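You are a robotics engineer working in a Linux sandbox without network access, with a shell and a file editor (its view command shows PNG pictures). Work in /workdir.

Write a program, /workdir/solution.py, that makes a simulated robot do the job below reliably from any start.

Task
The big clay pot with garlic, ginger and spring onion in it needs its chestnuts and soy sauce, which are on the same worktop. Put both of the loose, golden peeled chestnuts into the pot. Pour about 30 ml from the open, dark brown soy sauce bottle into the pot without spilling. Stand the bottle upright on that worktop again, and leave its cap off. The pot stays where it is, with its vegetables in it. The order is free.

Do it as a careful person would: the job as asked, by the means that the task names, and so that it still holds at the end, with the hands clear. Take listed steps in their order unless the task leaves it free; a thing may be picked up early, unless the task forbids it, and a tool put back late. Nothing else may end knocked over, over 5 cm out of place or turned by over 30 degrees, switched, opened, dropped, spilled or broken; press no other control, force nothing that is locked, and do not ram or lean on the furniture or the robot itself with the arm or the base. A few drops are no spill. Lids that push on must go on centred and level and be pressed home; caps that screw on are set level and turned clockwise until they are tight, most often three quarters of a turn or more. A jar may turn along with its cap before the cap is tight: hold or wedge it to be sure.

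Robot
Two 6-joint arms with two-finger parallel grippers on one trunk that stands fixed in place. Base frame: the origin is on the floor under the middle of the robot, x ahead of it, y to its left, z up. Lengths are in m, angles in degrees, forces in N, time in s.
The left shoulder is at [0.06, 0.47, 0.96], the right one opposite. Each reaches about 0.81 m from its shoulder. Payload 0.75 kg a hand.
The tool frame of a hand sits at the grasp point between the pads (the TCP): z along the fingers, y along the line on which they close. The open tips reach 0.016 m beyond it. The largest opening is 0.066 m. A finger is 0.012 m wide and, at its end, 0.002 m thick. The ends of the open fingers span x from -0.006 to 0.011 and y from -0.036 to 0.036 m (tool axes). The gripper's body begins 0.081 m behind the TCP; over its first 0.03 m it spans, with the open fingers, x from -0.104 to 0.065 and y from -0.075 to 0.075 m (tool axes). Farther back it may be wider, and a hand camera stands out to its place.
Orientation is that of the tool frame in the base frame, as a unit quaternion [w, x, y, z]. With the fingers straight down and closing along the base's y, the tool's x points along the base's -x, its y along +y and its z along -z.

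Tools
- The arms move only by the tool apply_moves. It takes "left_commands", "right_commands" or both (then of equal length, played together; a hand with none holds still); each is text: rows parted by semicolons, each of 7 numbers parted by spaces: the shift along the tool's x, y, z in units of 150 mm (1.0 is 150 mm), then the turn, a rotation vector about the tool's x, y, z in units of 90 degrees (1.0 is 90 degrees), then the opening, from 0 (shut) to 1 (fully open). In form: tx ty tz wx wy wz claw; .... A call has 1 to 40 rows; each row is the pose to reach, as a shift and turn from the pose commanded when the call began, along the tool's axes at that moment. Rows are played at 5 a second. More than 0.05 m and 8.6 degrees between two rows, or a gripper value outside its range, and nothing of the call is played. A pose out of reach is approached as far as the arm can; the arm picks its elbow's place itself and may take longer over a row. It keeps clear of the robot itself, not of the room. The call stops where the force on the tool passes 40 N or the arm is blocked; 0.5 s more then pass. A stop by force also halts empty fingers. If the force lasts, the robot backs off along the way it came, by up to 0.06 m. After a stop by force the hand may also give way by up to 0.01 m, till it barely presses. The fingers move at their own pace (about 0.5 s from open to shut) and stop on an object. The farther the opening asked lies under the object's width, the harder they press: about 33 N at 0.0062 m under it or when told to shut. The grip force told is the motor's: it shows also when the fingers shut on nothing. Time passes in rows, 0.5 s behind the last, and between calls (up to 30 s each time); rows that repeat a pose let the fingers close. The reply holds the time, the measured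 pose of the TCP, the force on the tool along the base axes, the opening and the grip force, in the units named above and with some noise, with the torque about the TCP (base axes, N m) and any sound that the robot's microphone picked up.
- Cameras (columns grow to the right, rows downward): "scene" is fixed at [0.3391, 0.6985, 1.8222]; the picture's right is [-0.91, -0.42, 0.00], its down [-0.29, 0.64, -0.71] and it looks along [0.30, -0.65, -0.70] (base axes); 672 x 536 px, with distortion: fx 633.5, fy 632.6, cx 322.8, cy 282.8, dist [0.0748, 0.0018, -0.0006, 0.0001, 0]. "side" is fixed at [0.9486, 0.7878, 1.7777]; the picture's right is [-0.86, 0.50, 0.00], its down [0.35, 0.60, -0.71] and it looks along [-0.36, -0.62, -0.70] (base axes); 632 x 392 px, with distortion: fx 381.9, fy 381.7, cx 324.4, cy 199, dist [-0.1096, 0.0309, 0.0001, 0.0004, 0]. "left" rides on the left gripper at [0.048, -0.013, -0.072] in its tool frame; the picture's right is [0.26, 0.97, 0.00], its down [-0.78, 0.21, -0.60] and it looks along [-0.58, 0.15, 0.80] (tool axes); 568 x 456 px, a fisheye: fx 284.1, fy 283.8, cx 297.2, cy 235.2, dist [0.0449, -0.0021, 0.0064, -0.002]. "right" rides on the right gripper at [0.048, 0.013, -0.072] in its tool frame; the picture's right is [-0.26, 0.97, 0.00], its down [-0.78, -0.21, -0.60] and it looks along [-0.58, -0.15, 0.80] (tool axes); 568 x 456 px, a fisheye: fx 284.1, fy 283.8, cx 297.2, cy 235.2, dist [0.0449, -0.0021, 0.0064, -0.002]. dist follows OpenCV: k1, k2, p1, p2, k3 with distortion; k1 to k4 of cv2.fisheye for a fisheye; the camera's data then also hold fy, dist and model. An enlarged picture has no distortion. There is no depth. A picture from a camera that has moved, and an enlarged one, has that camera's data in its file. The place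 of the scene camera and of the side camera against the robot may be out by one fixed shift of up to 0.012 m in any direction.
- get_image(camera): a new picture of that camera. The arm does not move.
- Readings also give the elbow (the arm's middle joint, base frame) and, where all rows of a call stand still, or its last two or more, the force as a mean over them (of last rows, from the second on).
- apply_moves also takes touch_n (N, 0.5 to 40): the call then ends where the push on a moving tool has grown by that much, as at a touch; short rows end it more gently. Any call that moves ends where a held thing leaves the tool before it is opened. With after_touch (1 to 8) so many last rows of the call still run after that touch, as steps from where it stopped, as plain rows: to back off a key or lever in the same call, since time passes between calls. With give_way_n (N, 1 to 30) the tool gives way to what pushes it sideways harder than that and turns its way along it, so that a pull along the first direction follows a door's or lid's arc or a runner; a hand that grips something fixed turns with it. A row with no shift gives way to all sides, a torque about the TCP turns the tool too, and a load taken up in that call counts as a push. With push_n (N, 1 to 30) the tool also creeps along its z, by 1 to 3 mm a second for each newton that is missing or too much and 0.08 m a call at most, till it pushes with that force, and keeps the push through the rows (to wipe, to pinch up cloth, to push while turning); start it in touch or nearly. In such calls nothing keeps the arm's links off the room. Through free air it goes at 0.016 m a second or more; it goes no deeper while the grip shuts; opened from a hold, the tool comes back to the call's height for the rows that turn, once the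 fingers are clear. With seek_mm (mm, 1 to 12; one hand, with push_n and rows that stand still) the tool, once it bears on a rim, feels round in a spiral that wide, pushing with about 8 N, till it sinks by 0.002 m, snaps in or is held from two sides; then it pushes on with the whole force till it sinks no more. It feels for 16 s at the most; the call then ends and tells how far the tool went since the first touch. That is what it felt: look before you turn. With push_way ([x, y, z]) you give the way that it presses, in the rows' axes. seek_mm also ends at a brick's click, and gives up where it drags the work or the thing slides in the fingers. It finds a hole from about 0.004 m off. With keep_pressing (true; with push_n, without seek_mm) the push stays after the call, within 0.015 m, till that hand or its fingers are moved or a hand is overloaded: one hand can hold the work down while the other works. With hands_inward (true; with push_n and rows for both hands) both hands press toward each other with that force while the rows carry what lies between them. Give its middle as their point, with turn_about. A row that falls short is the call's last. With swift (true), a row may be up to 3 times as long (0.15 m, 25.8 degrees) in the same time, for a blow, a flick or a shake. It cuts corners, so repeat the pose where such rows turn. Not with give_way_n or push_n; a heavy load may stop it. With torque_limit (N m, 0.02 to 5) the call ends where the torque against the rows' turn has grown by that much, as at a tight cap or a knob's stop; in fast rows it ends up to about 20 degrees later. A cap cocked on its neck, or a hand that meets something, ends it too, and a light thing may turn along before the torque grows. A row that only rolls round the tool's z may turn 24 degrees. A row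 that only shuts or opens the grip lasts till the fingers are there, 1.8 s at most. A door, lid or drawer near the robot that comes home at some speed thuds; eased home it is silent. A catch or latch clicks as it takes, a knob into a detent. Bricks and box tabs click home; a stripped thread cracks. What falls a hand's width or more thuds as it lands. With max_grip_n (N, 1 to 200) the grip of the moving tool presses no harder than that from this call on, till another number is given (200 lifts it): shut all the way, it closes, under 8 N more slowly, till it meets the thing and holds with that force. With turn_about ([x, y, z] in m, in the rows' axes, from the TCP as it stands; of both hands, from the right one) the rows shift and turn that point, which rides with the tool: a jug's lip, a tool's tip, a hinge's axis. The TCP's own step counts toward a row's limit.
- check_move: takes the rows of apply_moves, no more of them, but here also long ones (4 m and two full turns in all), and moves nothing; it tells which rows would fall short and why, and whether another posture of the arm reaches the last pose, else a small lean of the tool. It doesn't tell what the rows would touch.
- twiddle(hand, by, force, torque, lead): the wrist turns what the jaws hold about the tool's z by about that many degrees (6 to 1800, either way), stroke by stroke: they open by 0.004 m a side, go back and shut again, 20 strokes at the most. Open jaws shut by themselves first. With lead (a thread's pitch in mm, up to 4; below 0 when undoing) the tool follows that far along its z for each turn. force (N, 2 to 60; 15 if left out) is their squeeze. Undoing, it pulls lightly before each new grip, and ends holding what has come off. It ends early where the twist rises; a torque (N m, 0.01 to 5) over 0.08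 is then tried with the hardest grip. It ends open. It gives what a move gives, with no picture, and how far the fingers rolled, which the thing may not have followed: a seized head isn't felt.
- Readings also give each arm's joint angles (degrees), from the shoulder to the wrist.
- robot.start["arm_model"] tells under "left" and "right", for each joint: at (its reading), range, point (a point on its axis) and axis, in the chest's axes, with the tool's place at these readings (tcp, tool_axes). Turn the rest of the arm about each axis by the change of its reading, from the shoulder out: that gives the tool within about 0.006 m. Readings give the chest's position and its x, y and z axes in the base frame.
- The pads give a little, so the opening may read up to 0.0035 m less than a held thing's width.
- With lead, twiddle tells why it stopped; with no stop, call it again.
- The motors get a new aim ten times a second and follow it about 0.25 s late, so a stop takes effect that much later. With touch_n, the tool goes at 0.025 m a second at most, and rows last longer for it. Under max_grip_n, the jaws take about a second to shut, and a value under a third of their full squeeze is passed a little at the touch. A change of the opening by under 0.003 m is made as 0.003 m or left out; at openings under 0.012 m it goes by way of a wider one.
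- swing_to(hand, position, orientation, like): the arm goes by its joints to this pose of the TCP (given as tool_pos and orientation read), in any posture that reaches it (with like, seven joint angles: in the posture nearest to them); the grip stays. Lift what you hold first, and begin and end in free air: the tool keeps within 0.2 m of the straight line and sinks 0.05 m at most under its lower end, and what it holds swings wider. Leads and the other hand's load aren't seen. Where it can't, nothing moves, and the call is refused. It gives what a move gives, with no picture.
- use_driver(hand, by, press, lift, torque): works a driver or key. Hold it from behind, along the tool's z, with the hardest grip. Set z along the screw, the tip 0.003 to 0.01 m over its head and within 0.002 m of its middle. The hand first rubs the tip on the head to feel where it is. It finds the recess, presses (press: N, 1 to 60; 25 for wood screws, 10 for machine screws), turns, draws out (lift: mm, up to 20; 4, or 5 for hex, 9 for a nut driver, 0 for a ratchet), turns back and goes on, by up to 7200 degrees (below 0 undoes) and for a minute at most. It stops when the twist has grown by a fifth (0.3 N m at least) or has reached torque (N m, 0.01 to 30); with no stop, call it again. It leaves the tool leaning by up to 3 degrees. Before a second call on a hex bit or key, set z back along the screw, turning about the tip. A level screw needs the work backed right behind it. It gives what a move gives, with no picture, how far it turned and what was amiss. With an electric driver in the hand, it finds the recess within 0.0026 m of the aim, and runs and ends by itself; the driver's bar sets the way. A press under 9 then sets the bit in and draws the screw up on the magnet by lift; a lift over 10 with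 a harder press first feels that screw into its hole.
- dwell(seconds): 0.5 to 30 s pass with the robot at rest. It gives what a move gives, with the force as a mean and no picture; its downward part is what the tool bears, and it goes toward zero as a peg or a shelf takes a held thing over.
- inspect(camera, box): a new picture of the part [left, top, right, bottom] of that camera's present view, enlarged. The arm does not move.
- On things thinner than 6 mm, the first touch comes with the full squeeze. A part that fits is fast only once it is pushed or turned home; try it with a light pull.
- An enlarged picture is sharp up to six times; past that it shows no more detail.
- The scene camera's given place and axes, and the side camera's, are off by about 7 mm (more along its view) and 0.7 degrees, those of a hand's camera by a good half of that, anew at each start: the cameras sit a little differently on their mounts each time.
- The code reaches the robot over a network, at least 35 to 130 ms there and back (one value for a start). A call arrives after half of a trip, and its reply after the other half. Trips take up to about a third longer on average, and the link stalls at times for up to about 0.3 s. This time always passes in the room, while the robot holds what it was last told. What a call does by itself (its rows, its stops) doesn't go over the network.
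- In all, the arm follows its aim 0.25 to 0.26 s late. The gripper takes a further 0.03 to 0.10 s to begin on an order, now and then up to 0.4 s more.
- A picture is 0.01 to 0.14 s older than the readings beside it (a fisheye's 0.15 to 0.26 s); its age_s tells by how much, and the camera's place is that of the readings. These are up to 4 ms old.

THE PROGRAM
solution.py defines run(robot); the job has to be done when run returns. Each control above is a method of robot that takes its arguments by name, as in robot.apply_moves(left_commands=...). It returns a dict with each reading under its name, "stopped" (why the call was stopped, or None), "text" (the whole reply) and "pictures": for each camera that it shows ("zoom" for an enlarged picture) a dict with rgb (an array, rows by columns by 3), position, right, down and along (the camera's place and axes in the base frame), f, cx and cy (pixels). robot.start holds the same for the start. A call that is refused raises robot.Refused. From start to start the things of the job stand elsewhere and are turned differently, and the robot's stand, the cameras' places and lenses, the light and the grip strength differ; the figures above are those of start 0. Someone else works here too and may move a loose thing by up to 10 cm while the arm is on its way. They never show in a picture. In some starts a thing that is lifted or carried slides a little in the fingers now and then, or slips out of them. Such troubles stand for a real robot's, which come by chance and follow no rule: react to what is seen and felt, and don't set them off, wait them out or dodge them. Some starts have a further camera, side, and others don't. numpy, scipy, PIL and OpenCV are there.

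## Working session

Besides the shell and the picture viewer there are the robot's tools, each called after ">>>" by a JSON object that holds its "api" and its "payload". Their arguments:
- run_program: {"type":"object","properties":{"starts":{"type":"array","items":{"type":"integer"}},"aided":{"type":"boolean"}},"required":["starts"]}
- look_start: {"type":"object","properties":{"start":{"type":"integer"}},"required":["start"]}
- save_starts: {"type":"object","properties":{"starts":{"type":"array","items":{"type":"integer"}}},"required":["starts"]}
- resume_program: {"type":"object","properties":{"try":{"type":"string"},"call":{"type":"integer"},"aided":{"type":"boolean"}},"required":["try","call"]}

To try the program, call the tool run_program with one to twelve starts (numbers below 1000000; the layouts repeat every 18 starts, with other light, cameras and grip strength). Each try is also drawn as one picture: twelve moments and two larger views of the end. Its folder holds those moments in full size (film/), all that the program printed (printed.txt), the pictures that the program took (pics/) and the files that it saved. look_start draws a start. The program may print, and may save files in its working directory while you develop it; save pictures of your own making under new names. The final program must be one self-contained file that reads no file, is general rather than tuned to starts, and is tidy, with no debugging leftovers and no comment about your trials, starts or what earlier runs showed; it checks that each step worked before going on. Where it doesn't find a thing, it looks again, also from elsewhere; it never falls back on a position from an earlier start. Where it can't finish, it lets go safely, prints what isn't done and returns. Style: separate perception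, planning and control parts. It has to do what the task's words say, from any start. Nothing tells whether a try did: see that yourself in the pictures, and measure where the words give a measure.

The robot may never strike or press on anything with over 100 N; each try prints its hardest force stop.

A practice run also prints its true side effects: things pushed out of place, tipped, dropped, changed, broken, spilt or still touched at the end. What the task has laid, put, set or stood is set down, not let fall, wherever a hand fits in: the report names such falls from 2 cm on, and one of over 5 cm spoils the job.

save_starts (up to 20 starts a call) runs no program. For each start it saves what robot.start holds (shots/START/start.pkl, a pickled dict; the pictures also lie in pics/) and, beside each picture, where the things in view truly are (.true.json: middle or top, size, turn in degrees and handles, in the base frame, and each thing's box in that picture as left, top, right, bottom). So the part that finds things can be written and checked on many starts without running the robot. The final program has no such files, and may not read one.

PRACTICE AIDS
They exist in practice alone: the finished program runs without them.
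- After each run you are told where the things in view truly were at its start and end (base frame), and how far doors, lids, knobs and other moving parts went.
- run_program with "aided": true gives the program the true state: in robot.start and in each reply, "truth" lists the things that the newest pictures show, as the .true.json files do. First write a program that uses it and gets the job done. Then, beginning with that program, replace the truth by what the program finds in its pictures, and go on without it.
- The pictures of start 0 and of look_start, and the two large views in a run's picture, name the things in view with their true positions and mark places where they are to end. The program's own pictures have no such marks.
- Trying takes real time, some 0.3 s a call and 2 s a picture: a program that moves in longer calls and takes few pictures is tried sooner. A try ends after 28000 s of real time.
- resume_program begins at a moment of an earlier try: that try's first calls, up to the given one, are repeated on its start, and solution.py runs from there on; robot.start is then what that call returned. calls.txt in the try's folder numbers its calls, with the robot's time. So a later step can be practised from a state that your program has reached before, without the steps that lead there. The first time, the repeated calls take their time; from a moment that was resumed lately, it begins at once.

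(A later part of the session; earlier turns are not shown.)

```bash
cd /workdir && cat src/5_job.py
```

```text
# ======================================================================================
# The job
# ======================================================================================

NUTS, NUT_OPENING, NUT_FORCE = 2, 0.056, 14
DOSE, DOSE_SLACK, FULLEST = 30.0, 5.5, 220.0
SURVEYS = (22, 8, 34)
LEANS = (-6, -3, 0, 3, 6)

Grip = namedtuple("Grip", "bottle pose aim swivel pitch")     # how the standing bottle was taken


class Worktop:
    """What both parts of the job share: the arms, the pot and the ways to look and to withdraw."""

    def __init__(self, robot):
        self.troubles = (Trouble, robot.Refused)
        self.arms = [Arm(robot, "left"), Arm(robot, "right")]
        fixed = [find_pot(Camera(picture)) for name, picture in robot.start["pictures"].items()
                 if name in ("scene", "side")]
        pot, score = max(fixed, key=lambda item: item[1])
        for arm in self.arms:
            arm.pot = Body(pot.foot, UP) if score > 0.6 else None

    def other(self, arm):
        return self.arms[arm is self.arms[0]]

    def attempt(self, step, *arguments, times=3):
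        """Runs a step till it goes through; False if it never does."""
        for _ in range(times):
            try:
                step(*arguments)
                return True
            except self.troubles as trouble:
                print(trouble)
        return False

    @staticmethod
    def see_pot(arm, camera):
        """Levels an arm and its picture by the pot's rim; False where the rim isn't clear."""
        pot, score = find_pot(camera, LEANS)
        expected = arm.pot and np.linalg.norm(pot.foot - arm.pot.foot) < 0.04
        if score < (0.4 if expected else 0.5) or angle_between(pot.axis, UP) > 11:
            return False
        arm.pot = arm.level(pot, camera)
        return True

    @staticmethod
    def see_pot_again(arm):
        """The same from close by; False unless the rim is about where it was seen before."""
        camera = arm.look()
        pot, score = refind_pot(camera, arm.pot)
        if score < 0.33 or np.linalg.norm(pot.foot - arm.pot.foot) > 0.03:
            return False
        arm.pot = arm.level(pot, camera)
        return True

    def survey(self, arm, inward):
        """A picture of an arm's side of the worktop, or None where the pot is still unknown."""
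        arm.opening = FULL_OPENING if arm.mount_score == 0 else 0
        arm.move(survey_pose(arm.kin, inward))
        if arm.opening:
            arm.look_and_calibrate()
            arm.set_jaws(0)
        camera = arm.look()
        return camera if self.see_pot(arm, camera) or arm.pot else None

    def face_pot(self, arm):
        """Looks at the pot from straight before it, for its place as this hand will meet it."""
        for back in (0.2, 0.25, 0.16):
            arm.move(plan_pot_view(arm.kin, arm.pot, back))
            if self.see_pot(arm, arm.look()):
                return
        raise Trouble("the pot's rim is not clear to see")

    def withdraw(self, arm):
        """Takes a hand up, out of the way of everything on the worktop."""
        if arm.pose.p[2] < WORKTOP + 0.17:
            self.attempt(lambda: arm.move(raised(arm.kin, arm.pose.p, WORKTOP + 0.23), step=0.02))

    def park(self):
        for arm in self.arms:
            if arm.opening > 0 or arm.width < 0.01:
                self.withdraw(arm)
                self.attempt(arm.move, arm.home)


class Chestnuts:
    """Takes the loose chestnuts one by one and lays them on the floor of the pot."""

    def __init__(self, worktop):
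        self.worktop = worktop
        self.spots = []                    # where those in the pot lie, from its middle
        self.radius = None                 # of the one in hand
        self.refuge = {}                   # for each arm, a pose in which it could let go of that

    def do(self):
        """Returns what is left undone."""
        arms = self.worktop.arms
        for _ in range(5 * NUTS):
            try:
                holder = next((arm for arm in arms if self.holds(arm)), None)
                if holder is None:
                    found = self.search(SURVEYS if len(self.spots) < NUTS else SURVEYS[:1])
                    if found is None:
                        break
                    self.worktop.face_pot(self.layer(found[0]))
                    holder = self.pick(*found)
                self.deliver(holder)
            except self.worktop.troubles as trouble:
                print("chestnut:", trouble)
                for arm in arms:
                    self.worktop.withdraw(arm)
        for arm in filter(self.holds, arms):
            self.worktop.attempt(self.let_go, arm)
            self.worktop.withdraw(arm)
        missing = NUTS - len(self.spots)
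        return ["%d chestnut(s) not laid in the pot" % missing] if missing > 0 else []

    def layer(self, arm):
        """The arm to lay a chestnut in: the one that has it, unless the other reaches in better."""
        other = self.worktop.other(arm)
        if other.pot is None or other.mount_score == 0:
            self.worktop.survey(other, SURVEYS[0])
        own, theirs = (plan_nut_release(a.kin, a.pot or arm.pot, self.spots)[2]
                       for a in (arm, other))
        return other if other.pot and own < 0.003 and theirs > own + 0.004 else arm

    @staticmethod
    def holds(arm):
        return arm.opening == 0 and 0.016 < arm.width < 0.044

    def let_go(self, arm):
        """The last resort: takes a chestnut down to where it can rest, and opens the hand."""
        goal = self.refuge[arm]
        arm.move(raised(arm.kin, goal.p, WORKTOP + 0.23))
        arm.settle(goal.shifted(UP * 0.04), 0.006, 2)
        arm.settle(goal, 0.004, 3, step=0.008)
        arm.set_jaws(arm.width + 0.016)
        arm.move(goal.backed(0.06), step=0.015)

    def search(self, surveys):
        for inward in surveys:
            for arm in self.worktop.arms:
                camera = self.worktop.survey(arm, inward)
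                nuts = find_nuts(camera, arm.pot) if camera else []
                for nut in sorted(nuts, key=lambda p: np.linalg.norm(p - arm.kin.shoulder)):
                    if self.grasp_axes(arm, nut, nuts) is not None:
                        return arm, nut, nuts
        return None

    @staticmethod
    def grasp_axes(arm, nut, nuts):
        others = [other for other in nuts if other is not nut]
        return plan_nut_grasp(arm.kin, nut, NUT_OPENING, others, arm.pot)

    def pick(self, arm, nut, nuts):
        arm.opening = FULL_OPENING
        for _ in range(3):
            axes = self.grasp_axes(arm, nut, nuts)
            require(axes is not None, "no free way to it")
            arm.move(pose_with(NUT_IN_HAND, nut, axes).backed(0.12))
            nuts, expected = find_nuts(arm.look_and_calibrate(), arm.pot), nut
            require(nuts, "it is gone from its place")
            nut = min(nuts, key=lambda p: np.linalg.norm(p - expected))
            if np.linalg.norm(nut - expected) < 0.025:
                break
        arm.opening = NUT_OPENING
        self.refuge[arm] = pose_with(NUT_IN_HAND, nut, axes)
        self.radius = self.take(arm, nut, axes, NUT_IN_HAND, (0.11, 0.06, 0.03), 0.015, (0.017, 0.003))
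        arm.move(arm.pose.backed(0.04), raised(arm.kin, nut, nut[2] + 0.2), step=0.025)
        require(self.holds(arm), "it slipped in the lift")
        return arm

    def take(self, arm, nut, axes, seat, stages, doubt, size, giver=None):
        """Closes in on a chestnut along the tool, aiming anew at each stage, and grips it.

        `seat` is its place in the hand and `size` its radius with the doubt about that.  In
        a giver's hand it creeps along with that hand.  Returns its radius as it was seen.
        """
        guess, sightings, gate = nut, [], 2 * doubt
        anchor = giver.pose.p if giver else None
        creep = np.zeros(3)
        for back in (*stages, 0, 0, 0):
            goal = pose_with(seat, nut + creep, axes).backed(back)
            arm.settle(goal, *((0.004, 2) if back > 0.04 else (0.0025, 3)))
            if giver:
                giver.read(arm.reply)
                require(self.holds(giver), "it slipped from the giving hand")
                creep = giver.pose.p - anchor
            camera = arm.look()
            blob = nut_blob(camera, nut + creep, gate)
            require(blob, "it is not where the hand is going")
            sightings.append((camera.position - creep, blob))
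            nut, radius = locate_nut(sightings, guess, doubt, *size)
            gate = 0.02
            miss = abs(arm.pose.to_tool(nut + creep) - seat)
            if back == 0 and (miss < [0.0035, 0.004, 0.005]).all():
                break
        arm.set_jaws(0, NUT_FORCE)
        require(self.holds(arm), "the fingers missed it")
        return radius

    def deliver(self, arm):
        other = self.worktop.other(arm)
        if self.holds(other) or self.layer(arm) is other:
            self.hand_over(arm, other)
            arm = other
        self.lay_down(arm)

    def hand_over(self, giver, taker):
        giving, taking = plan_hand_over(giver.kin, taker.kin, giver.pot)
        between = taker.pot.foot - giver.pot.foot
        self.refuge[taker] = plan_nut_release(taker.kin, taker.pot, self.spots)[0]
        if not self.holds(taker):
            taker.opening = NUT_OPENING
            taker.move(taking.shifted(between).backed(0.14))
            giver.move(giving)
            giver.settle(giving, 0.008, 2)
            require(self.holds(giver), "it slipped on the way to the other hand")
            self.take(taker, giver.pose.to_base(NUT_IN_HAND) + between, taking.R, NUT_HANDED,
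                      (0.13, 0.07, 0.035), 0.03, (self.radius, 0.0015), giver)
        giver.set_jaws(giver.width + 0.018)
        giver.nudge(-0.07 * giver.aim.R[:, 2])
        giver.move(survey_pose(giver.kin, SURVEYS[0]))
        taker.read(giver.reply)
        require(self.holds(taker), "it slipped from the other hand")

    def hover(self, arm):
        goal = plan_nut_release(arm.kin, arm.pot, self.spots)[0]
        over = plan_way_in(arm.kin, arm.pot, goal)[0]
        arm.move(raised(arm.kin, over.p, over.p[2] + 0.05), over)
        arm.settle(over, 0.008, 1)

    def lay_down(self, arm):
        self.hover(arm)
        if not self.worktop.see_pot_again(arm):
            self.worktop.face_pot(arm)
            self.hover(arm)
        goal, spot, _ = plan_nut_release(arm.kin, arm.pot, self.spots)
        over, near = plan_way_in(arm.kin, arm.pot, goal)
        arm.settle(near, 0.004, 3)
        arm.settle(goal, 0.004, 2, step=0.008)
        require(self.holds(arm), "it slipped over the pot")
        require(arm.pose.p[2] < goal.p[2] + 0.02, "the hand does not get down to the pot's floor")
        arm.set_jaws(arm.width + 0.016)
        self.spots.append(spot)
        arm.move(near, over, plan_pot_view(arm.kin, arm.pot, 0.2), step=0.02)


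class Sauce:
    """Pours under the other hand's eye, and measures the result on the standing bottle."""

    def __init__(self, worktop):
        self.worktop = worktop
        self.filled, self.poured = None, 0.0
        self.held = None                   # the bottle in the tool frame
        self.dry_tilt = 4.5                # how far past the brim it may be tilted with no stream

    def do(self):
        """Returns what is left undone."""
        arm = bottle = None
        for _ in range(10):
            try:
                if bottle is None:
                    arm, bottle = self.search()
                bottle, volume = self.gauge(arm, bottle)
                if volume:
                    self.filled = self.filled or volume + self.poured
                    self.poured = self.filled - volume
                if self.poured > DOSE - DOSE_SLACK:
                    print("about %.0f ml of sauce poured" % self.poured)
                    return []
                bottle = self.serve(arm, bottle)
            except self.worktop.troubles as trouble:
                print("sauce:", trouble)
                bottle = None
                if arm and self.holds(arm):
                    return ["the bottle is not stood back in its place"]
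                for hand in self.worktop.arms:
                    self.worktop.withdraw(hand)
        return ["the sauce, of which about %.0f ml is poured" % self.poured]

    def search(self):
        for inward in SURVEYS:
            for arm in reversed(self.worktop.arms):
                camera = self.worktop.survey(arm, inward)
                if camera:
                    tiles = plan_bottle_search(arm.kin, arm.pot, 0.06)
                    bottle, score = find_bottle(camera, tiles, 0.06)
                    if score > 0.55:
                        self.worktop.face_pot(arm)
                        return arm, Body(bottle.foot, UP)
        raise Trouble("the bottle is not to be seen")

    @staticmethod
    def see(arm, bottle, span):
        camera = arm.look_and_calibrate()
        found, score = refind_bottle(camera, bottle, span)
        require(score > 0.48 and angle_between(found.axis, UP) < 8,
                "the bottle is not where the hand is going")
        return arm.level(found, camera), camera

    def gauge(self, arm, bottle):
        """The standing bottle and the volume in it; None for that unless two views agree on it."""
        arm.opening, levels = FULL_OPENING, []
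        for height in (0.27, 0.245, 0.295, 0.225):
            arm.move(plan_level_view(arm.kin, bottle, height))
            bottle, camera = self.see(arm, bottle, 0.03)
            close = arm.enlarge(camera, bottle_corners(bottle, camera.position))
            fitted = Edges(close).fit_body(bottle_outline, bottle, 0.03, (8, 6, 4, 3, 2, 1.5, 1))[0]
            level = sauce_level(close, fitted)
            if level:
                agreeing = [other for other in levels if abs(other - level) < 0.0013]
                if agreeing:
                    return bottle, volume_at(np.mean(agreeing + [level]))
                levels.append(level)
        return bottle, None

    def serve(self, arm, bottle):
        """Takes the bottle, pours what is missing and stands it back."""
        watcher = self.worktop.other(arm)
        watcher.opening = FULL_OPENING
        self.worktop.face_pot(watcher)
        watcher.move(plan_stream_view(watcher.kin, watcher.pot))
        self.worktop.see_pot_again(watcher)
        grip = self.grasp(arm, bottle)
        try:
            self.lift(arm, grip)
            self.pour(arm, watcher)
        finally:
            self.worktop.attempt(self.stand, arm, grip)
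        require(not self.holds(arm), "the bottle is still in the hand")
        return grip.bottle

    def grasp(self, arm, bottle):
        bottle = self.see(arm, bottle, 0.03)[0]
        plan = plan_bottle_grasp(arm.kin, bottle, arm.pot)
        require(plan, "no free way to the bottle")
        swivel, pitch = plan
        arm.move(bottle_pose(arm.kin, bottle, swivel, 45, 0.1, 0.14))
        bottle = self.see(arm, bottle, 0.03)[0]
        try:
            for back, span, within in ((0.085, 0.03, 0.004), (0.045, 0.012, 0.002),
                                       (-0.005, 0.006, 0.003)):
                arm.settle(bottle_pose(arm.kin, bottle, swivel, pitch, back), within, 3)
                bottle = self.see(arm, bottle, span)[0]
        except Trouble:
            self.draw_off(arm, bottle, swivel, pitch)
            raise
        arm.set_jaws(0, 200)
        self.held = Body(arm.pose.to_tool(bottle.foot) * [1, 0, 1], arm.pose.R.T @ UP)
        return Grip(bottle, arm.pose, arm.aim, swivel, pitch)

    @staticmethod
    def draw_off(arm, bottle, swivel, pitch):
        arm.move(bottle_pose(arm.kin, bottle, swivel, pitch, 0.085), step=0.015)
        arm.move(bottle_pose(arm.kin, bottle, swivel, 45, 0.1, 0.14))

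    @staticmethod
    def holds(arm):
        """Whether the fingers are on the bottle at all, be it by the neck."""
        return arm.opening == 0 and arm.width > 0.015

    def see_held(self, arm):
        held, score = refind_held(arm.look(), arm.pose, self.held)
        if score > 0.45:
            self.held = held
        return score > 0.45

    def check_held(self, arm):
        """Raises Trouble unless the bottle is seen to sit well in the hand."""
        require(self.holds(arm), "the bottle slipped from the fingers")
        require(self.see_held(arm) or self.see_held(arm), "the bottle is not clear to see in the hand")
        require(grip_height(self.held) < GRIP_HEIGHT + 0.02, "the bottle slid down in the fingers")

    def lift(self, arm, grip):
        require(arm.width > 0.044, "the fingers missed the bottle")
        arm.follow(grip.aim.shifted(UP * 0.06), step=0.012)
        self.check_held(arm)
        arm.settle(plan_carry(arm.kin, grip.pose), 0.012, 3)
        self.check_held(arm)

    def pour(self, arm, watcher):
        """Brings the bottle over the pot, tilted to just short of running, and doses from there."""
        brim = tilt_keeping((self.filled or FULLEST) - self.poured)
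        arm.settle(plan_pour(arm.kin, self.held, arm.pot, 55, 0.22), 0.02, 1)
        self.check_held(arm)
        goal = plan_pour(arm.kin, self.held, arm.pot, brim - 10, 0.18)
        arm.settle(goal, 0.006, 3, step=0.01)
        self.check_held(arm)
        require(self.worktop.see_pot_again(watcher), "the pot is not where it was")
        mouth = goal.to_base(self.held.foot + self.held.axis * BOTTLE_HEIGHT)
        meter = FlowMeter(watcher, mouth + watcher.pot.foot - arm.pot.foot)
        try:
            self.tip(arm, brim - 1.5 - tilt_of(arm.pose, self.held), rows=8)
            self.dose(arm, meter, brim + self.dry_tilt + (0 if self.filled else 5))
        finally:
            self.poured += meter.amount
            self.tip(arm, -8)

    @staticmethod
    def tip(arm, angle, rows=1):
        arm.roll(-arm.kin.inward * angle, rows)

    def dose(self, arm, meter, steepest):
        """Tilts on in small steps, to keep a thin stream running till there is enough."""
        missing = DOSE - self.poured
        for _ in range(40):
            tilt = tilt_of(arm.pose, self.held)
            meter.watch(arm.reply["t"], tilt, missing)
            if meter.amount > missing:
                return
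            if tilt > steepest and not meter.running:
                break
            self.tip(arm, 0.5)
        self.dry_tilt += 1.5
        raise Trouble("it is not seen to run")

    def stand(self, arm, grip):
        """Brings the bottle back upright to where it stood, lets go and draws the hand off."""
        if self.holds(arm) and tilt_of(arm.pose, self.held) > 55:
            arm.settle(plan_pour(arm.kin, self.held, arm.pot, 50, 0.23), 0.02, 1)
        if self.holds(arm) and arm.pose.p[2] > grip.pose.p[2] + 0.09:
            arm.settle(plan_carry(arm.kin, grip.pose), 0.02, 2)
            self.see_held(arm)
            arm.settle(plan_stand(arm.kin, self.held, grip).shifted(UP * 0.055), 0.01, 1)
        if self.holds(arm):
            self.see_held(arm)
            down = plan_stand(arm.kin, self.held, grip)
            if arm.pose.p[2] > down.p[2] + 0.03:
                arm.settle(down.shifted(UP * 0.022), 0.005, 2, step=0.008)
            arm.set_down(down)
        if arm.opening == 0:
            arm.set_jaws(FULL_OPENING)
        if arm.pose.p[2] < grip.pose.p[2] + 0.12:
            self.draw_off(arm, grip.bottle, grip.swivel, grip.pitch)


def run(robot):
    worktop = Worktop(robot)
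    undone = Chestnuts(worktop).do() + Sauce(worktop).do()
    worktop.park()
    print("Not done: " + "; ".join(undone) if undone else "Done.")
```

```bash
cd /workdir && cat src/0_geom.py src/1a_cam.py src/1b_fit.py
```

```text
"""Puts the two chestnuts into the clay pot and pours about 30 ml of soy sauce after them.

Lengths are in m, angles in degrees and volumes in ml.  The parts are geometry,
perception (pictures to places), planning (places to poses), control (poses to
moves) and the job, which ties them together and checks every step.
"""
import warnings
from collections import namedtuple

import cv2
import numpy as np
from scipy.optimize import least_squares
from scipy.spatial.transform import Rotation

# ======================================================================================
# Sizes of the things, and geometry
# ======================================================================================

UP = np.array([0.0, 0.0, 1.0])
WORKTOP = 0.91
FULL_OPENING = 0.066

RIM_RADIUS, RIM_HEIGHT = 0.145, 0.095      # where the pot's pale inside meets its dark lip
NUT_HEIGHT = 0.011                         # of a chestnut's middle over what it lies on
BOTTLE_HEIGHT = 0.188
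BOTTLE_WALL = np.array([[0.027, 0.005], [0.0269, 0.109], [0.0256, 0.116],
                        [0.0128, 0.1527], [0.0129, 0.186]])          # radius, height
LABEL_EDGES = (0.0293, 0.0873, 0.0984)
SAUCE_RADIUS = 0.0259


class Trouble(Exception):
    """A step did not work."""


def require(condition, complaint):
    if not condition:
        raise Trouble(complaint)


def unit(v):
    return v / np.linalg.norm(v, axis=-1, keepdims=True)


def turn(rotation_vector):
    return Rotation.from_rotvec(rotation_vector).as_matrix()


def turn_between(a, b):
    """The least rotation that takes direction a to direction b."""
    normal = np.cross(a, b)
    size = np.linalg.norm(normal) + 1e-12
    return turn(normal / size * np.arctan2(size, a @ b))


def angle_between(a, b):
    return np.degrees(np.arccos(np.clip(unit(a) @ unit(b), -1, 1)))


def across(axis, toward=(0.8, 0.6, 0.0)):
    """Two directions at right angles to an axis, the first as near to `toward` as may be."""
    first = unit(toward - (axis @ toward) * axis)
    return first, np.cross(axis, first)


def heading(yaw):
    return np.array([np.cos(np.radians(yaw)), np.sin(np.radians(yaw)), 0.0])


def bearing(v):
    return np.degrees(np.arctan2(v[1], v[0]))


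def at_height(p, z):
    return np.array([p[0], p[1], z])


def tool_axes(yaw, pitch, roll=0.0):
    """Axes of a tool that points toward `yaw`, `pitch` below level, camera underneath."""
    level = np.array([[0.0, 0.0, 1.0], [0.0, 1.0, 0.0], [-1.0, 0.0, 0.0]])
    return Rotation.from_euler("ZYX", [yaw, pitch, roll], degrees=True).as_matrix() @ level


class Pose(namedtuple("Pose", "p R")):
    """Place and axes of a tool."""

    def to_base(self, points):
        return self.p + np.asarray(points) @ self.R.T

    def to_tool(self, points):
        return (np.asarray(points) - self.p) @ self.R

    def shifted(self, shift):
        return Pose(self.p + shift, self.R)

    def backed(self, distance):
        return self.shifted(-distance * self.R[:, 2])


def pose_with(point, place, axes):
    """The pose with these axes that brings a point of the tool frame to a place."""
    return Pose(place - axes @ point, axes)


Body = namedtuple("Body", "foot axis")     # a round thing: middle of its foot, and its axis


# ======================================================================================
# Perception
# ======================================================================================

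class Camera:
    """A picture with the lens and the place that it was taken from."""

    def __init__(self, picture):
        self.rgb = np.asarray(picture["rgb"])
        self.size = np.array(self.rgb.shape[1::-1])
        self.position = np.array(picture["position"], float)
        axes = np.stack([picture["right"], picture["down"], picture["along"]], 1)
        self.axes = Rotation.from_matrix(axes).as_matrix()
        self.focal = np.array([picture["f"], picture.get("fy", picture["f"])], float)
        self.centre = np.array([picture["cx"], picture["cy"]], float)
        self.dist = np.array(picture.get("dist", np.zeros(5)), float)
        self.fisheye = picture.get("model") == "fisheye"

    def swing(self, pivot, rotation):
        self.position, self.axes = pivot + rotation @ (self.position - pivot), rotation @ self.axes

    def project(self, points):
        x, y, z = np.moveaxis((np.asarray(points, float) - self.position) @ self.axes, -1, 0)
        if self.fisheye:
            off = np.hypot(x, y) + 1e-12
            angle = np.minimum(np.arctan2(off, z), 1.6)
            scale = angle * np.polyval(np.r_[self.dist[::-1], 1], angle ** 2) / off
            x, y = x * scale, y * scale
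        else:
            k1, k2, p1, p2, k3 = self.dist
            x, y = x / np.maximum(z, 1e-3), y / np.maximum(z, 1e-3)
            r2 = np.minimum(x * x + y * y, 2.0)
            scale = 1 + r2 * (k1 + r2 * (k2 + r2 * k3))
            x, y = (x * scale + 2 * p1 * x * y + p2 * (r2 + 2 * x * x),
                    y * scale + 2 * p2 * x * y + p1 * (r2 + 2 * y * y))
        return np.stack([x, y], -1) * self.focal + self.centre

    def rays(self, pixels):
        lens = np.eye(3)
        lens[[0, 1], [0, 1]], lens[:2, 2] = self.focal, self.centre
        undistort = cv2.fisheye.undistortPoints if self.fisheye else cv2.undistortPoints
        flat = undistort(np.asarray(pixels, float).reshape(-1, 1, 2), lens, self.dist)[:, 0]
        return unit(np.c_[flat, np.ones(len(flat))] @ self.axes.T)

    def shows(self, pixels):
        return ((pixels > 2) & (pixels < self.size - 3)).all(-1)

    def box(self, points):
        pixels = self.project(points)
        low = np.clip(pixels.min(0), 0, self.size - 12)
        high = np.clip(pixels.max(0), low + 12, self.size)
        return [int(v) for v in (*low, *high)]


def sample(image, pixels):
    """The image's values between pixels; zero outside it."""
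    flat = np.asarray(pixels, np.float32).reshape(-1, 2)
    sheet = np.pad(flat, ((0, -len(flat) % 1024), (0, 0))).reshape(-1, 1024, 2)
    values = cv2.remap(image, sheet, None, cv2.INTER_LINEAR, borderMode=cv2.BORDER_CONSTANT)
    channels = image.shape[2:]
    return values.reshape((-1,) + channels)[:len(flat)].reshape(pixels.shape[:-1] + channels)


def log_colour(camera, blur):
    return cv2.GaussianBlur(np.log(camera.rgb.astype(np.float32) + 8), (0, 0), blur)


def gradients(image):
    return [cv2.Sobel(image, -1, dx, 1 - dx, ksize=1) / 2 for dx in (1, 0)]


def orange(camera):
    """From 0 to 1: how much a pixel has the colour of a chestnut or of the pot's inside."""
    colour = log_colour(camera, 0.8)
    warmth = colour[..., 0] - colour[..., 2]
    bright = colour[..., 0] - np.percentile(colour[..., 0], 97)
    return np.clip((warmth - 0.35) / 0.25, 0, 1) * np.clip((bright + 1.5) / 0.5, 0, 1)


class Edges:
    """Measures how well the points of an outline lie on edges that run their way."""

    FAIR = 0.05                            # the slope of log colour that counts as half an edge
    LEAST_IN_VIEW = 0.7

    def __init__(self, camera):
        self.camera = camera
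        gx, gy = gradients(log_colour(camera, 1.2))
        self.field = np.dstack([(gx * gx).sum(2), (gx * gy).sum(2), (gy * gy).sum(2)])

    def energy(self, pixels, normals):
        xx, xy, yy = np.moveaxis(sample(self.field, pixels), -1, 0)
        nx, ny = np.moveaxis(normals, -1, 0)
        along = xx * nx * nx + 2 * xy * nx * ny + yy * ny * ny
        return np.maximum(along - 4 * (xx + yy - along), 0)

    def lay(self, points, tangents):
        pixels = self.camera.project(points)
        way = unit(self.camera.project(points + tangents * 1e-4) - pixels + 1e-12)
        return pixels, np.stack([-way[..., 1], way[..., 0]], -1)

    def score(self, points, tangents):
        """From 0 to 1; a part of the outline may be out of view."""
        pixels, normals = self.lay(points, tangents)
        energy = self.energy(pixels, normals)
        in_view = np.maximum(self.camera.shows(pixels).mean(-1), self.LEAST_IN_VIEW)
        return (energy / (energy + self.FAIR ** 2)).mean(-1) / in_view

    def offsets(self, pixels, normals, reach):
        """How far along each normal the nearest edge lies, and how sure that is."""
        steps = np.arange(-int(2.5 * reach) - 2, int(2.5 * reach) + 2.5, 0.5)
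        energy = self.energy(pixels[:, None] + normals[:, None] * steps[:, None], normals[:, None])
        peak = (energy >= np.roll(energy, 1, 1)) & (energy > np.roll(energy, -1, 1))
        weight = peak * energy / (energy + self.FAIR ** 2) * np.exp(-(steps / reach) ** 2 / 2)
        total = weight.sum(1)
        return (weight * steps).sum(1) / (total + 1e-9), total / (total + 0.3)

    def fit(self, outline, spread, reaches):
        """The parameters, near zero by `spread`, that put outline(parameters) on the edges."""
        x, prior = np.zeros(len(spread)), np.diag(1 / np.array(spread) ** 2)
        for reach in np.repeat(reaches, 2):
            pixels, normals = self.lay(*outline(x))
            offset, weight = self.offsets(pixels, normals, reach)
            slope = np.stack([((self.camera.project(outline(x + dx)[0]) - pixels) * normals).sum(1)
                              for dx in np.eye(len(x)) * 1e-4], 1) / 1e-4
            weight = weight / (reach ** 2 + offset ** 2)
            x = x + np.linalg.solve(slope.T @ (slope * weight[:, None]) + prior,
                                    slope.T @ (weight * offset) - prior @ x)
        return x, self.score(*outline(x))

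    def fit_body(self, shape, body, lean, reaches=(4, 3, 2, 1.5, 1)):
        """Shifts and leans a round body till its outline fits; returns it with its score."""
        sideways = np.array(across(body.axis))

        def moved(x):
            axis = unit(body.axis + x[3:] @ sideways)
            return Body(body.foot + x[:3] + (body.axis - axis) * 0.09, axis)

        x, score = self.fit(lambda x: shape(moved(x), self.camera.position),
                            [0.02, 0.02, 0.02, lean, lean], reaches)
        return moved(x), score


class RimEdges(Edges):
    """Only edges that are light and orange on their inner side and dark on their outer side."""

    LEAST_IN_VIEW = 0.4

    def __init__(self, camera):
        self.camera, self.orange = camera, orange(camera)
        self.red = log_colour(camera, 1.2)[..., 0]
        self.field = np.dstack(gradients(self.red))

    def energy(self, pixels, normals):
        fall = np.maximum(-(sample(self.field, pixels) * normals).sum(-1), 0)
        inside = np.max([sample(self.orange, pixels - normals * d) for d in (2, 5, 9)], 0)
        light = np.min([sample(self.red, pixels - normals * d) for d in (2, 4)], 0)
        step = light - sample(self.red, pixels + normals * 3)
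        return (fall * inside * np.clip((step - 0.15) / 0.3, 0, 1)) ** 2


def ring(body, radius, height, angles, eye):
    """Points and tangents of a circle round a body; angle 0 is the side that faces the eye."""
    front, side = across(body.axis, eye - body.foot)
    cos, sin = np.cos(np.radians(angles))[:, None], np.sin(np.radians(angles))[:, None]
    return (body.foot + height * body.axis + radius * (cos * front + sin * side),
            cos * side - sin * front)


def pot_outline(pot, eye):
    return ring(pot, RIM_RADIUS, RIM_HEIGHT, np.arange(0, 360, 3), eye)


def bottle_outline(bottle, eye):
    front, side = across(bottle.axis, eye - bottle.foot)
    distance, height = (eye - bottle.foot) @ front, (eye - bottle.foot) @ bottle.axis
    parts = [ring(bottle, 0.0269, 0.0025, np.linspace(-70, 70, 24), eye),
             ring(bottle, 0.0158, 0.171, np.linspace(-90, 90, 12), eye),
             ring(bottle, 0.0132, BOTTLE_HEIGHT, np.arange(0, 360, 24), eye)]
    parts += [ring(bottle, 0.0276, z, np.linspace(-50, 50, 10), eye) for z in LABEL_EDGES]
    for low, high, count in zip(BOTTLE_WALL, BOTTLE_WALL[1:], (36, 3, 16, 12)):
        radius, z = np.linspace(low, high, 2 * count + 1)[1::2].T[..., None]
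        taper = (high[0] - low[0]) / (high[1] - low[1])
        cos = np.clip((radius + taper * (height - z)) / distance, -1, 1)
        for sign in (-1, 1):
            out = cos * front + sign * np.sqrt(1 - cos ** 2) * side
            parts.append((bottle.foot + radius * out + z * bottle.axis, out * taper + bottle.axis))
    return tuple(np.vstack(part) for part in zip(*parts))


def find_pot(camera, leans=(0,)):
    """The pot's place and score; `leans` are the errors of the camera's pitch to allow for."""
    edges, cell = RimEdges(camera), 0.006
    grid = np.stack(np.meshgrid(np.arange(0.2, 1.3, cell), np.arange(-0.8, 0.8, cell),
                                [WORKTOP + RIM_HEIGHT], indexing="ij"), -1)[:, :, 0]
    beyond = np.hypot(*np.mgrid[-29:30, -29:30]) * cell - RIM_RADIUS
    kernel = (abs(beyond + 0.012) < 0.011) - 1.0 * (abs(beyond - 0.014) < 0.011)
    found = []
    for lean in leans:
        tilt = turn(unit(np.cross(camera.axes[:, 2], UP)) * np.radians(lean))
        plane = camera.position + (grid - camera.position) @ tilt.T
        votes = cv2.filter2D(sample(edges.orange, camera.project(plane)), -1, kernel)
        centre = plane.reshape(-1, 3)[votes.argmax()]
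        guess = Body(centre - tilt[:, 2] * RIM_HEIGHT, tilt[:, 2])
        found.append(edges.fit_body(pot_outline, guess, 0.06 if len(leans) > 1 else 0.005,
                                    (8, 6, 4, 3, 2, 1.5, 1)))
    return max(found, key=lambda item: item[1])


def refind_pot(camera, pot):
    """The pot near where it is thought to be, with its score."""
    return RimEdges(camera).fit_body(pot_outline, pot, 0.02, (14, 10, 8, 6, 4, 3, 2, 1.5, 1))
```

```bash
cd /workdir && cat src/1c_find.py src/2_kin.py
```

```text
def best_bottle(edges, guesses, shifts, keep):
    """Tries a bottle at every guess moved by every shift, and fits the best few."""
    tried = []
    for guess in guesses:
        points, tangents = bottle_outline(guess, edges.camera.position)
        scores = edges.score(points[::2] + shifts[:, None], tangents[::2])
        tried += [(score, guess.foot + shift, guess.axis) for score, shift in zip(scores, shifts)]
    fits, used = [], []
    for _, foot, axis in sorted(tried, key=lambda item: -item[0]):
        if all(np.linalg.norm(foot - other) > 0.012 for other in used):
            used.append(foot)
            fits.append(edges.fit_body(bottle_outline, Body(foot, axis), 0.08, (6, 4, 3, 2, 1.5, 1)))
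        if len(fits) == keep:
            break
    return max(fits, key=lambda item: item[1])


def find_bottle(camera, feet, tile):
    """The bottle that stands within the square tiles round the given feet, with its score."""
    steps = np.arange(-tile / 2, tile / 2, 0.004)
    shifts = np.array([[x, y, 0] for x in steps for y in steps])
    return best_bottle(Edges(camera), [Body(foot, UP) for foot in feet], shifts, 6)


def refind_bottle(camera, bottle, span):
    """The bottle within about `span` of where it is thought to be, with its score."""
    sight = bottle.foot + bottle.axis * 0.09 - camera.position
    ways = np.array([*across(unit(sight), bottle.axis), unit(sight)])
    steps = np.arange(-span, span + 1e-6, max(np.linalg.norm(sight) / 110, span / 14))
    shifts = np.array([[a, b, c] for a in steps for b in steps for c in (-span / 2, 0, span / 2)])
    return best_bottle(Edges(camera), [bottle], shifts @ ways, 4)


def refind_held(camera, pose, held):
    """The bottle in the hand (tool frame), which may have slid or swung between the pads."""
    edges, found = Edges(camera), []
    pinch = held.foot + held.axis * grip_height(held)
    heights = np.arange(0.04, 0.175, 0.0025)
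    for angle in np.radians(np.arange(-27, 28, 3)):
        axis = turn([0, angle, 0]) @ held.axis
        for height in heights:
            found.append(Body(pose.to_base(pinch - axis * height), pose.R @ axis))
    shifts = np.outer([-0.008, -0.004, 0, 0.004, 0.008], pose.R[:, 2])
    bottle, score = best_bottle(edges, found, shifts, 4)
    return Body(pose.to_tool(bottle.foot), pose.R.T @ bottle.axis), score


def grip_height(held):
    """How far over its foot a bottle is held."""
    return -held.foot @ held.axis


def bottle_corners(bottle, eye):
    side = across(bottle.axis, eye - bottle.foot)[1]
    return [bottle.foot + bottle.axis * z + side * y + np.cross(side, bottle.axis) * x
            for z, reach in ((-0.005, 0.035), (0.11, 0.04), (BOTTLE_HEIGHT, 0.022))
            for x in (-reach, reach) for y in (-reach, reach)]


def sauce_level(camera, bottle):
    """The sauce's height in a bottle seen steeply from above, by the far edge of its surface."""
    eye, step = camera.position, 0.0002
    heights = np.arange(0.03, 0.0955, step)
    wall = (ring(bottle, SAUCE_RADIUS, 0, np.linspace(115, 245, 53), eye)[0]
            + heights[:, None, None] * bottle.axis)
    red = log_colour(camera, 0.8)[..., 0]
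    above, below = (sum(sample(red, camera.project(wall + bottle.axis * sign * d))
                        for d in (0.0005, 0.001)) / 2 for sign in (1, -1))
    # The label may hide a point whose line of sight leaves the bottle below the label's top.
    sight, outward = unit(eye - wall), wall[0] - bottle.foot - heights[0] * bottle.axis
    rise = sight @ bottle.axis
    chord = -2 * (sight * outward).sum(-1) / (1 - rise ** 2)
    open_to_view = heights[:, None] + chord * rise > LABEL_EDGES[-1] + 0.002
    scores = ((np.tanh((above - below) / 0.7) * open_to_view).sum(1)
              / np.maximum(open_to_view.sum(1), 25))
    if scores.max() < 0.2:
        return None
    first = np.argmax(scores > 0.6 * scores.max())
    return heights[first + scores[first:first + 12].argmax()]


def finger_outline(pose, width):
    """The edges of the two fingertips that a hand's camera sees against the room."""
    edges = (([-0.0023, 0, 0.016], [0.0073, 0, 0.016], 6),
             ([-0.0023, 0, 0.016], [-0.0092, 0, -0.024], 12),
             ([0.0073, 0.0018, 0.016], [0.0171, 0.0145, -0.024], 12))
    points, tangents = [], []
    for sign in (-1, 1):
        for start, end, count in edges:
            line = (np.linspace(start, end, 2 * count + 1)[1::2] + [0, width / 2, 0]) * [1, sign, 1]
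            points.append(line)
            tangents.append(np.tile(unit(line[-1] - line[0]), (count, 1)))
    return pose.to_base(np.vstack(points)), np.vstack(tangents) @ pose.R.T


def mount_error(camera, pose, width):
    """How far a hand's camera sits from its given place (tool axes), with the score."""
    edges, (points, tangents) = Edges(camera), finger_outline(pose, width)
    shifts = np.mgrid[-9:10, -9:10, -10:11:2].reshape(3, -1).T * 0.001
    rough = shifts[edges.score(points - (shifts @ pose.R.T)[:, None], tangents).argmax()]
    fine, score = edges.fit(lambda x: (points - pose.R @ (rough + x), tangents),
                            [0.004] * 3, (3, 2, 1.5))
    return rough + fine, score


Blob = namedtuple("Blob", "ray radii clean")   # radii in radians, the smaller first


def split_touching(mask):
    """Parts a mask of round things that touch, by the largest discs that fit into it."""
    depth = cv2.distanceTransform(mask, cv2.DIST_L2, 5)
    pixels, depths = np.c_[columns, rows], depth[rows, columns]
    best = depths.argmax()
    beyond = np.linalg.norm(pixels - pixels[best], axis=1) - depths[best]
    second = np.where(beyond > 0.45 * depths[best], depths, 0).argmax()
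    waist = sample(depth, np.linspace(pixels[best], pixels[second], 20)).min()
    if depths[second] < 0.55 * depths[best] or waist > 0.9 * depths[second] - 1:
        return [pixels]
    nearer = beyond < np.linalg.norm(pixels - pixels[second], axis=1) - depths[second]
    return [pixels[nearer], pixels[~nearer]]


def golden_blobs(camera):
    """Roundish golden patches; a `clean` one has the colour and the pale surround of a chestnut."""
    colour = log_colour(camera, 0.8)
    warmth, redness = colour[..., 0] - colour[..., 2], colour[..., 0] - colour[..., 1]
    bright = colour[..., 0] - np.percentile(colour[..., 0], 97)
    pale = (bright > -0.7) & (colour[..., 0] < 5.5)
    pale &= warmth <= np.percentile(warmth[pale], 50)
    warmth, redness = warmth - np.median(warmth[pale]), redness - np.median(redness[pale])
    glare = colour[..., 0] > np.log(253)   # where red is cut off, the colours read paler
    mask = np.where(glare, warmth > 0.17, (warmth > 0.31) & (redness > 0.04) & (bright > -1.5))
    mask = cv2.morphologyEx(mask.astype(np.uint8), cv2.MORPH_OPEN, np.ones((3, 3), np.uint8))
    golden = glare | ((warmth > 0.42) & (redness > 0.1) & (redness < 0.36) & (bright > -1.0))
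    bare = (warmth < 0.25) & (redness > -0.12) & (bright > -1.0)
    blobs = []
    for contour in cv2.findContours(mask, cv2.RETR_EXTERNAL, cv2.CHAIN_APPROX_NONE)[0]:
        if len(contour) < 12 or not camera.shows(contour[:, 0]).all():
            continue
        whole = cv2.drawContours(np.zeros_like(mask), [contour], 0, 1, cv2.FILLED)
        surround = (cv2.dilate(whole, np.ones((9, 9), np.uint8))
                    > cv2.dilate(whole, np.ones((5, 5), np.uint8)))
        for part in split_touching(whole):
            hull = cv2.fillConvexPoly(np.zeros_like(mask), cv2.convexHull(part), 1) > 0
            if len(part) < 12 or mask[hull].mean() < 0.8:
                continue
            rays = camera.rays(np.argwhere(hull)[:, ::-1])
            radii = 2 * np.sqrt(np.abs(np.linalg.eigvalsh(np.cov(rays.T))[1:]))
            radii -= 0.7 / camera.focal[0]     # blur widens a patch
            clean = golden[hull].mean() > 0.5 and bare[surround].mean() > 0.65
            if radii[0] > 0.55 * radii[1]:
                blobs.append(Blob(unit(rays.mean(0)), radii, clean))
    return blobs


def find_nuts(camera, pot):
    """The chestnuts that lie on the worktop that the pot stands on."""
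    nuts = []
    for blob in golden_blobs(camera):
        distance = (pot.foot[2] + NUT_HEIGHT - camera.position[2]) / min(blob.ray[2], -0.1)
        place, sizes = camera.position + distance * blob.ray, 2 * blob.radii * distance
        at_rim = camera.position + blob.ray * (distance - RIM_HEIGHT / max(-blob.ray[2], 0.1))
        if (blob.clean and sizes[0] > 0.018 and 0.024 < sizes[1] < 0.048
                and np.linalg.norm((at_rim - pot.foot)[:2]) > RIM_RADIUS
                and place[0] > pot.foot[0] - 0.17 and np.linalg.norm(place - pot.foot) < 0.55):
            nuts.append(place)
    return nuts


def nut_blob(camera, nut, gate):
    """The patch of a chestnut's size whose ray passes nearest to `nut`, if within `gate`."""
    sight = nut - camera.position
    distance = np.linalg.norm(sight)
    blobs = [(np.linalg.norm(blob.ray * distance - sight), blob) for blob in golden_blobs(camera)
             if 0.011 < blob.radii[1] * distance < 0.027]
    miss, blob = min(blobs, key=lambda item: item[0], default=(np.inf, None))
    return blob if miss < gate else None


def locate_nut(sightings, guess, doubt, radius, radius_doubt):
    """Middle and radius of a chestnut from (eye, blob) pairs; the last ray counts most."""
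    def misfit(x):
        errors = [(x[:3] - guess) / doubt, [(x[3] - radius) / radius_doubt]]
        for age, (eye, blob) in enumerate(reversed(sightings)):
            sight = x[:3] - eye
            errors.append((unit(sight) - blob.ray) / (0.012 if age else 0.002))
            errors.append([(blob.radii[1] * np.linalg.norm(sight) / x[3] - 1) / 0.025])
        return np.concatenate(errors)

    best = least_squares(misfit, np.r_[guess, radius], x_scale=0.01)
    return best.x[:3], best.x[3]


class StreamWatch:
    """Sees sauce fall, as small colourless patches before the pot's orange far wall."""

    LINEAR = np.linspace(0, 1, 256, dtype=np.float32) ** 2.2
    FAINT, DARK = 1.46, 4.6                # ml a second for each mm of mean width that drops cover

    def __init__(self, camera, pot, mouth):
        rows, columns = np.indices(camera.rgb.shape[:2])
        rays = camera.rays(np.c_[columns.ravel(), rows.ravel()]).reshape(*rows.shape, 3)
        toward = at_height(mouth - camera.position, 0)
        passing = camera.position + rays * (toward @ toward / (rays @ toward))[..., None]
        wall = np.zeros(rows.shape, np.uint8)
        band = [ring(pot, radius, height, angles, camera.position)[0] for radius, height, angles
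                in ((RIM_RADIUS, RIM_HEIGHT, np.arange(100, 261, 5)),
                    (0.116, 0.045, np.arange(260, 99, -5)))]
        cv2.fillPoly(wall, [camera.project(np.vstack(band)).astype(np.int32)], 1)
        self.pixel = 1000 * np.linalg.norm(toward) / camera.focal[0]     # mm, at the stream
        wall &= np.linalg.norm((passing - mouth)[..., :2], axis=-1) < 0.04
        wall &= orange(camera) > 0.5
        wall = cv2.erode(wall, self.patch(2.5, 2.5))
        self.height = wall.sum() * self.pixel ** 2 / 80                  # mm of the stream in view
        require(self.height > 20, "the way of the stream is not clear to see")
        left, top, width, height = cv2.boundingRect(cv2.dilate(wall, self.patch(20, 20)))
        self.part = np.s_[top:top + height, left:left + width]
        self.window = wall[self.part] > 0
        self.past = [self.dullness(camera)]

    def patch(self, height, width):
        return np.ones([2 * round(mm / self.pixel / 2) + 1 for mm in (height, width)], np.uint8)

    def dullness(self, camera):
        red, _, blue = cv2.split(cv2.LUT(camera.rgb[self.part], self.LINEAR))
        colour = cv2.GaussianBlur(red - blue, (0, 0), 0.5 / self.pixel, sigmaY=0.9 / self.pixel)
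        return -np.log(np.maximum(colour, 0) + 0.02 * abs(np.median(colour)) + 1e-6)

    def flow(self, camera):
        """The ml a second that fall in this picture."""
        dullness = self.dullness(camera)
        loss = dullness - np.median(self.past, 0)
        self.past = self.past[-6:] + [dullness]
        broad = cv2.morphologyEx(loss, cv2.MORPH_OPEN, self.patch(0, 14))     # steam and shadows
        loss -= cv2.blur(broad, self.patch(1, 5).T.shape)
        cover = 1 - np.exp(np.median(loss[self.window]) - loss)
        peak = cv2.dilate(cover, self.patch(3, 3))
        drops = peak[self.window & (peak > 0.17) & (cover > 0.55 * peak)]
        return np.where(drops > 0.65, self.DARK, self.FAINT).sum() * self.pixel ** 2 / self.height


# ======================================================================================
# Planning
# ======================================================================================

class Kinematics:
    """An arm as base turn, shoulder, elbow and a three-axis wrist (radians)."""

    UPPER, OFFSET, FORE, HAND = 0.3, 0.06, 0.3, 0.2
    STRETCH = 0.604                        # farthest that the wrist is sent from the shoulder
    FAR, EASY = 0.597, 0.58                # the same, with a little and with ample room for sag

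    def __init__(self, start, side):
        self.side = side
        self.inward = 1 if side == "right" else -1     # the way to turn toward the other arm
        self.shoulder = (np.array(start["chest position"])
                         + np.array(start["arm_model"][side]["point"][1]) @ start["chest axes"])

    def azimuth(self, p):
        return bearing(p - self.shoulder)

    def extension(self, pose):
        return np.linalg.norm(pose.backed(self.HAND).p - self.shoulder)

    def about_wrist(self, pose, rotation):
        axes = rotation @ pose.R
        return Pose(pose.p + self.HAND * (axes[:, 2] - pose.R[:, 2]), axes)

    def swivel(self, pose):
        """By how much a tool points aside from straight away from the shoulder."""
        return bearing(pose.R[:, 2]) - self.azimuth(pose.p)

    def in_plane(self, p, pitch, roll=0.0):
        """A pose whose tool points straight away from the shoulder."""
        return Pose(np.asarray(p, float), tool_axes(self.azimuth(p), pitch, roll))

    def steepest(self, p, most=70, limit=EASY):
        """The in-plane pose at p with the greatest pitch that the arm reaches."""
        for pitch in range(most, 0, -1):
            if self.extension(self.in_plane(p, pitch)) < limit:
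                break
        return self.in_plane(p, pitch)

    def joints(self, pose, near):
        """Joints for a pose (drawn in if it is out of reach), in the posture nearest `near`."""
        wrist = pose.backed(self.HAND).p - self.shoulder
        upper, fore = np.hypot(self.OFFSET, self.UPPER), self.FORE
        span = min(np.linalg.norm(wrist), self.STRETCH)
        bend = np.arccos((span ** 2 - upper ** 2 - fore ** 2) / (2 * upper * fore))
        lean = (np.arctan2(np.hypot(*wrist[:2]), wrist[2])
                - np.arctan2(fore * np.sin(bend), upper + fore * np.cos(bend)))
        base, crook = np.arctan2(wrist[1], wrist[0]), np.arctan2(self.OFFSET, self.UPPER)
        forearm = Rotation.from_euler("ZY", [base, lean + bend])
        with warnings.catch_warnings():
            warnings.simplefilter("ignore")
            a, b, c = (forearm.inv() * Rotation.from_matrix(pose.R)).as_euler("ZYZ")
        wrists = [np.array([a, b, c]),
                  np.array([a - np.copysign(np.pi, a), -b, c - np.copysign(np.pi, c)])]
        nearest = min(wrists, key=lambda w: np.abs(w - near[3:]).sum())
        return np.r_[base, lean - crook, bend + crook, nearest]

    def pose(self, q):
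        upper = Rotation.from_euler("ZY", q[:2])
        fore = Rotation.from_euler("ZY", [q[0], q[1] + q[2]])
        axes = (fore * Rotation.from_euler("ZYZ", q[3:])).as_matrix()
        return Pose(self.shoulder + upper.apply([self.OFFSET, 0, self.UPPER])
                    + fore.apply([0, 0, self.FORE]) + axes[:, 2] * self.HAND, axes)

    def path(self, q, goals, step, swing):
        """Joint rows through the goals: at most `step` and `swing` a row, eased at both ends."""
        knots, rows = [q], [0.0]
        for goal in goals:
            knots.append(self.joints(goal, knots[-1]))
            fine = [self.pose(k) for k in np.linspace(knots[-2], knots[-1], 7)]
            need = max(max(np.linalg.norm(b.p - a.p) / step,
                           Rotation.from_matrix(a.R.T @ b.R).magnitude() / np.radians(swing))
                       for a, b in zip(fine, fine[1:])) * 6
            joint_need = np.abs(knots[-1] - knots[-2]).max() / np.radians(10)
            rows.append(rows[-1] + max(need, joint_need, 1e-6))
        speeds = np.ones(int(np.ceil(rows[-1])) + (2 if rows[-1] > 1 else 0))
        if len(speeds) > 2:
            speeds[[0, -1]] = 0.4
        marks = np.cumsum(speeds) / speeds.sum() * rows[-1]
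        return np.array([np.interp(marks, rows, column) for column in np.array(knots).T]).T
```

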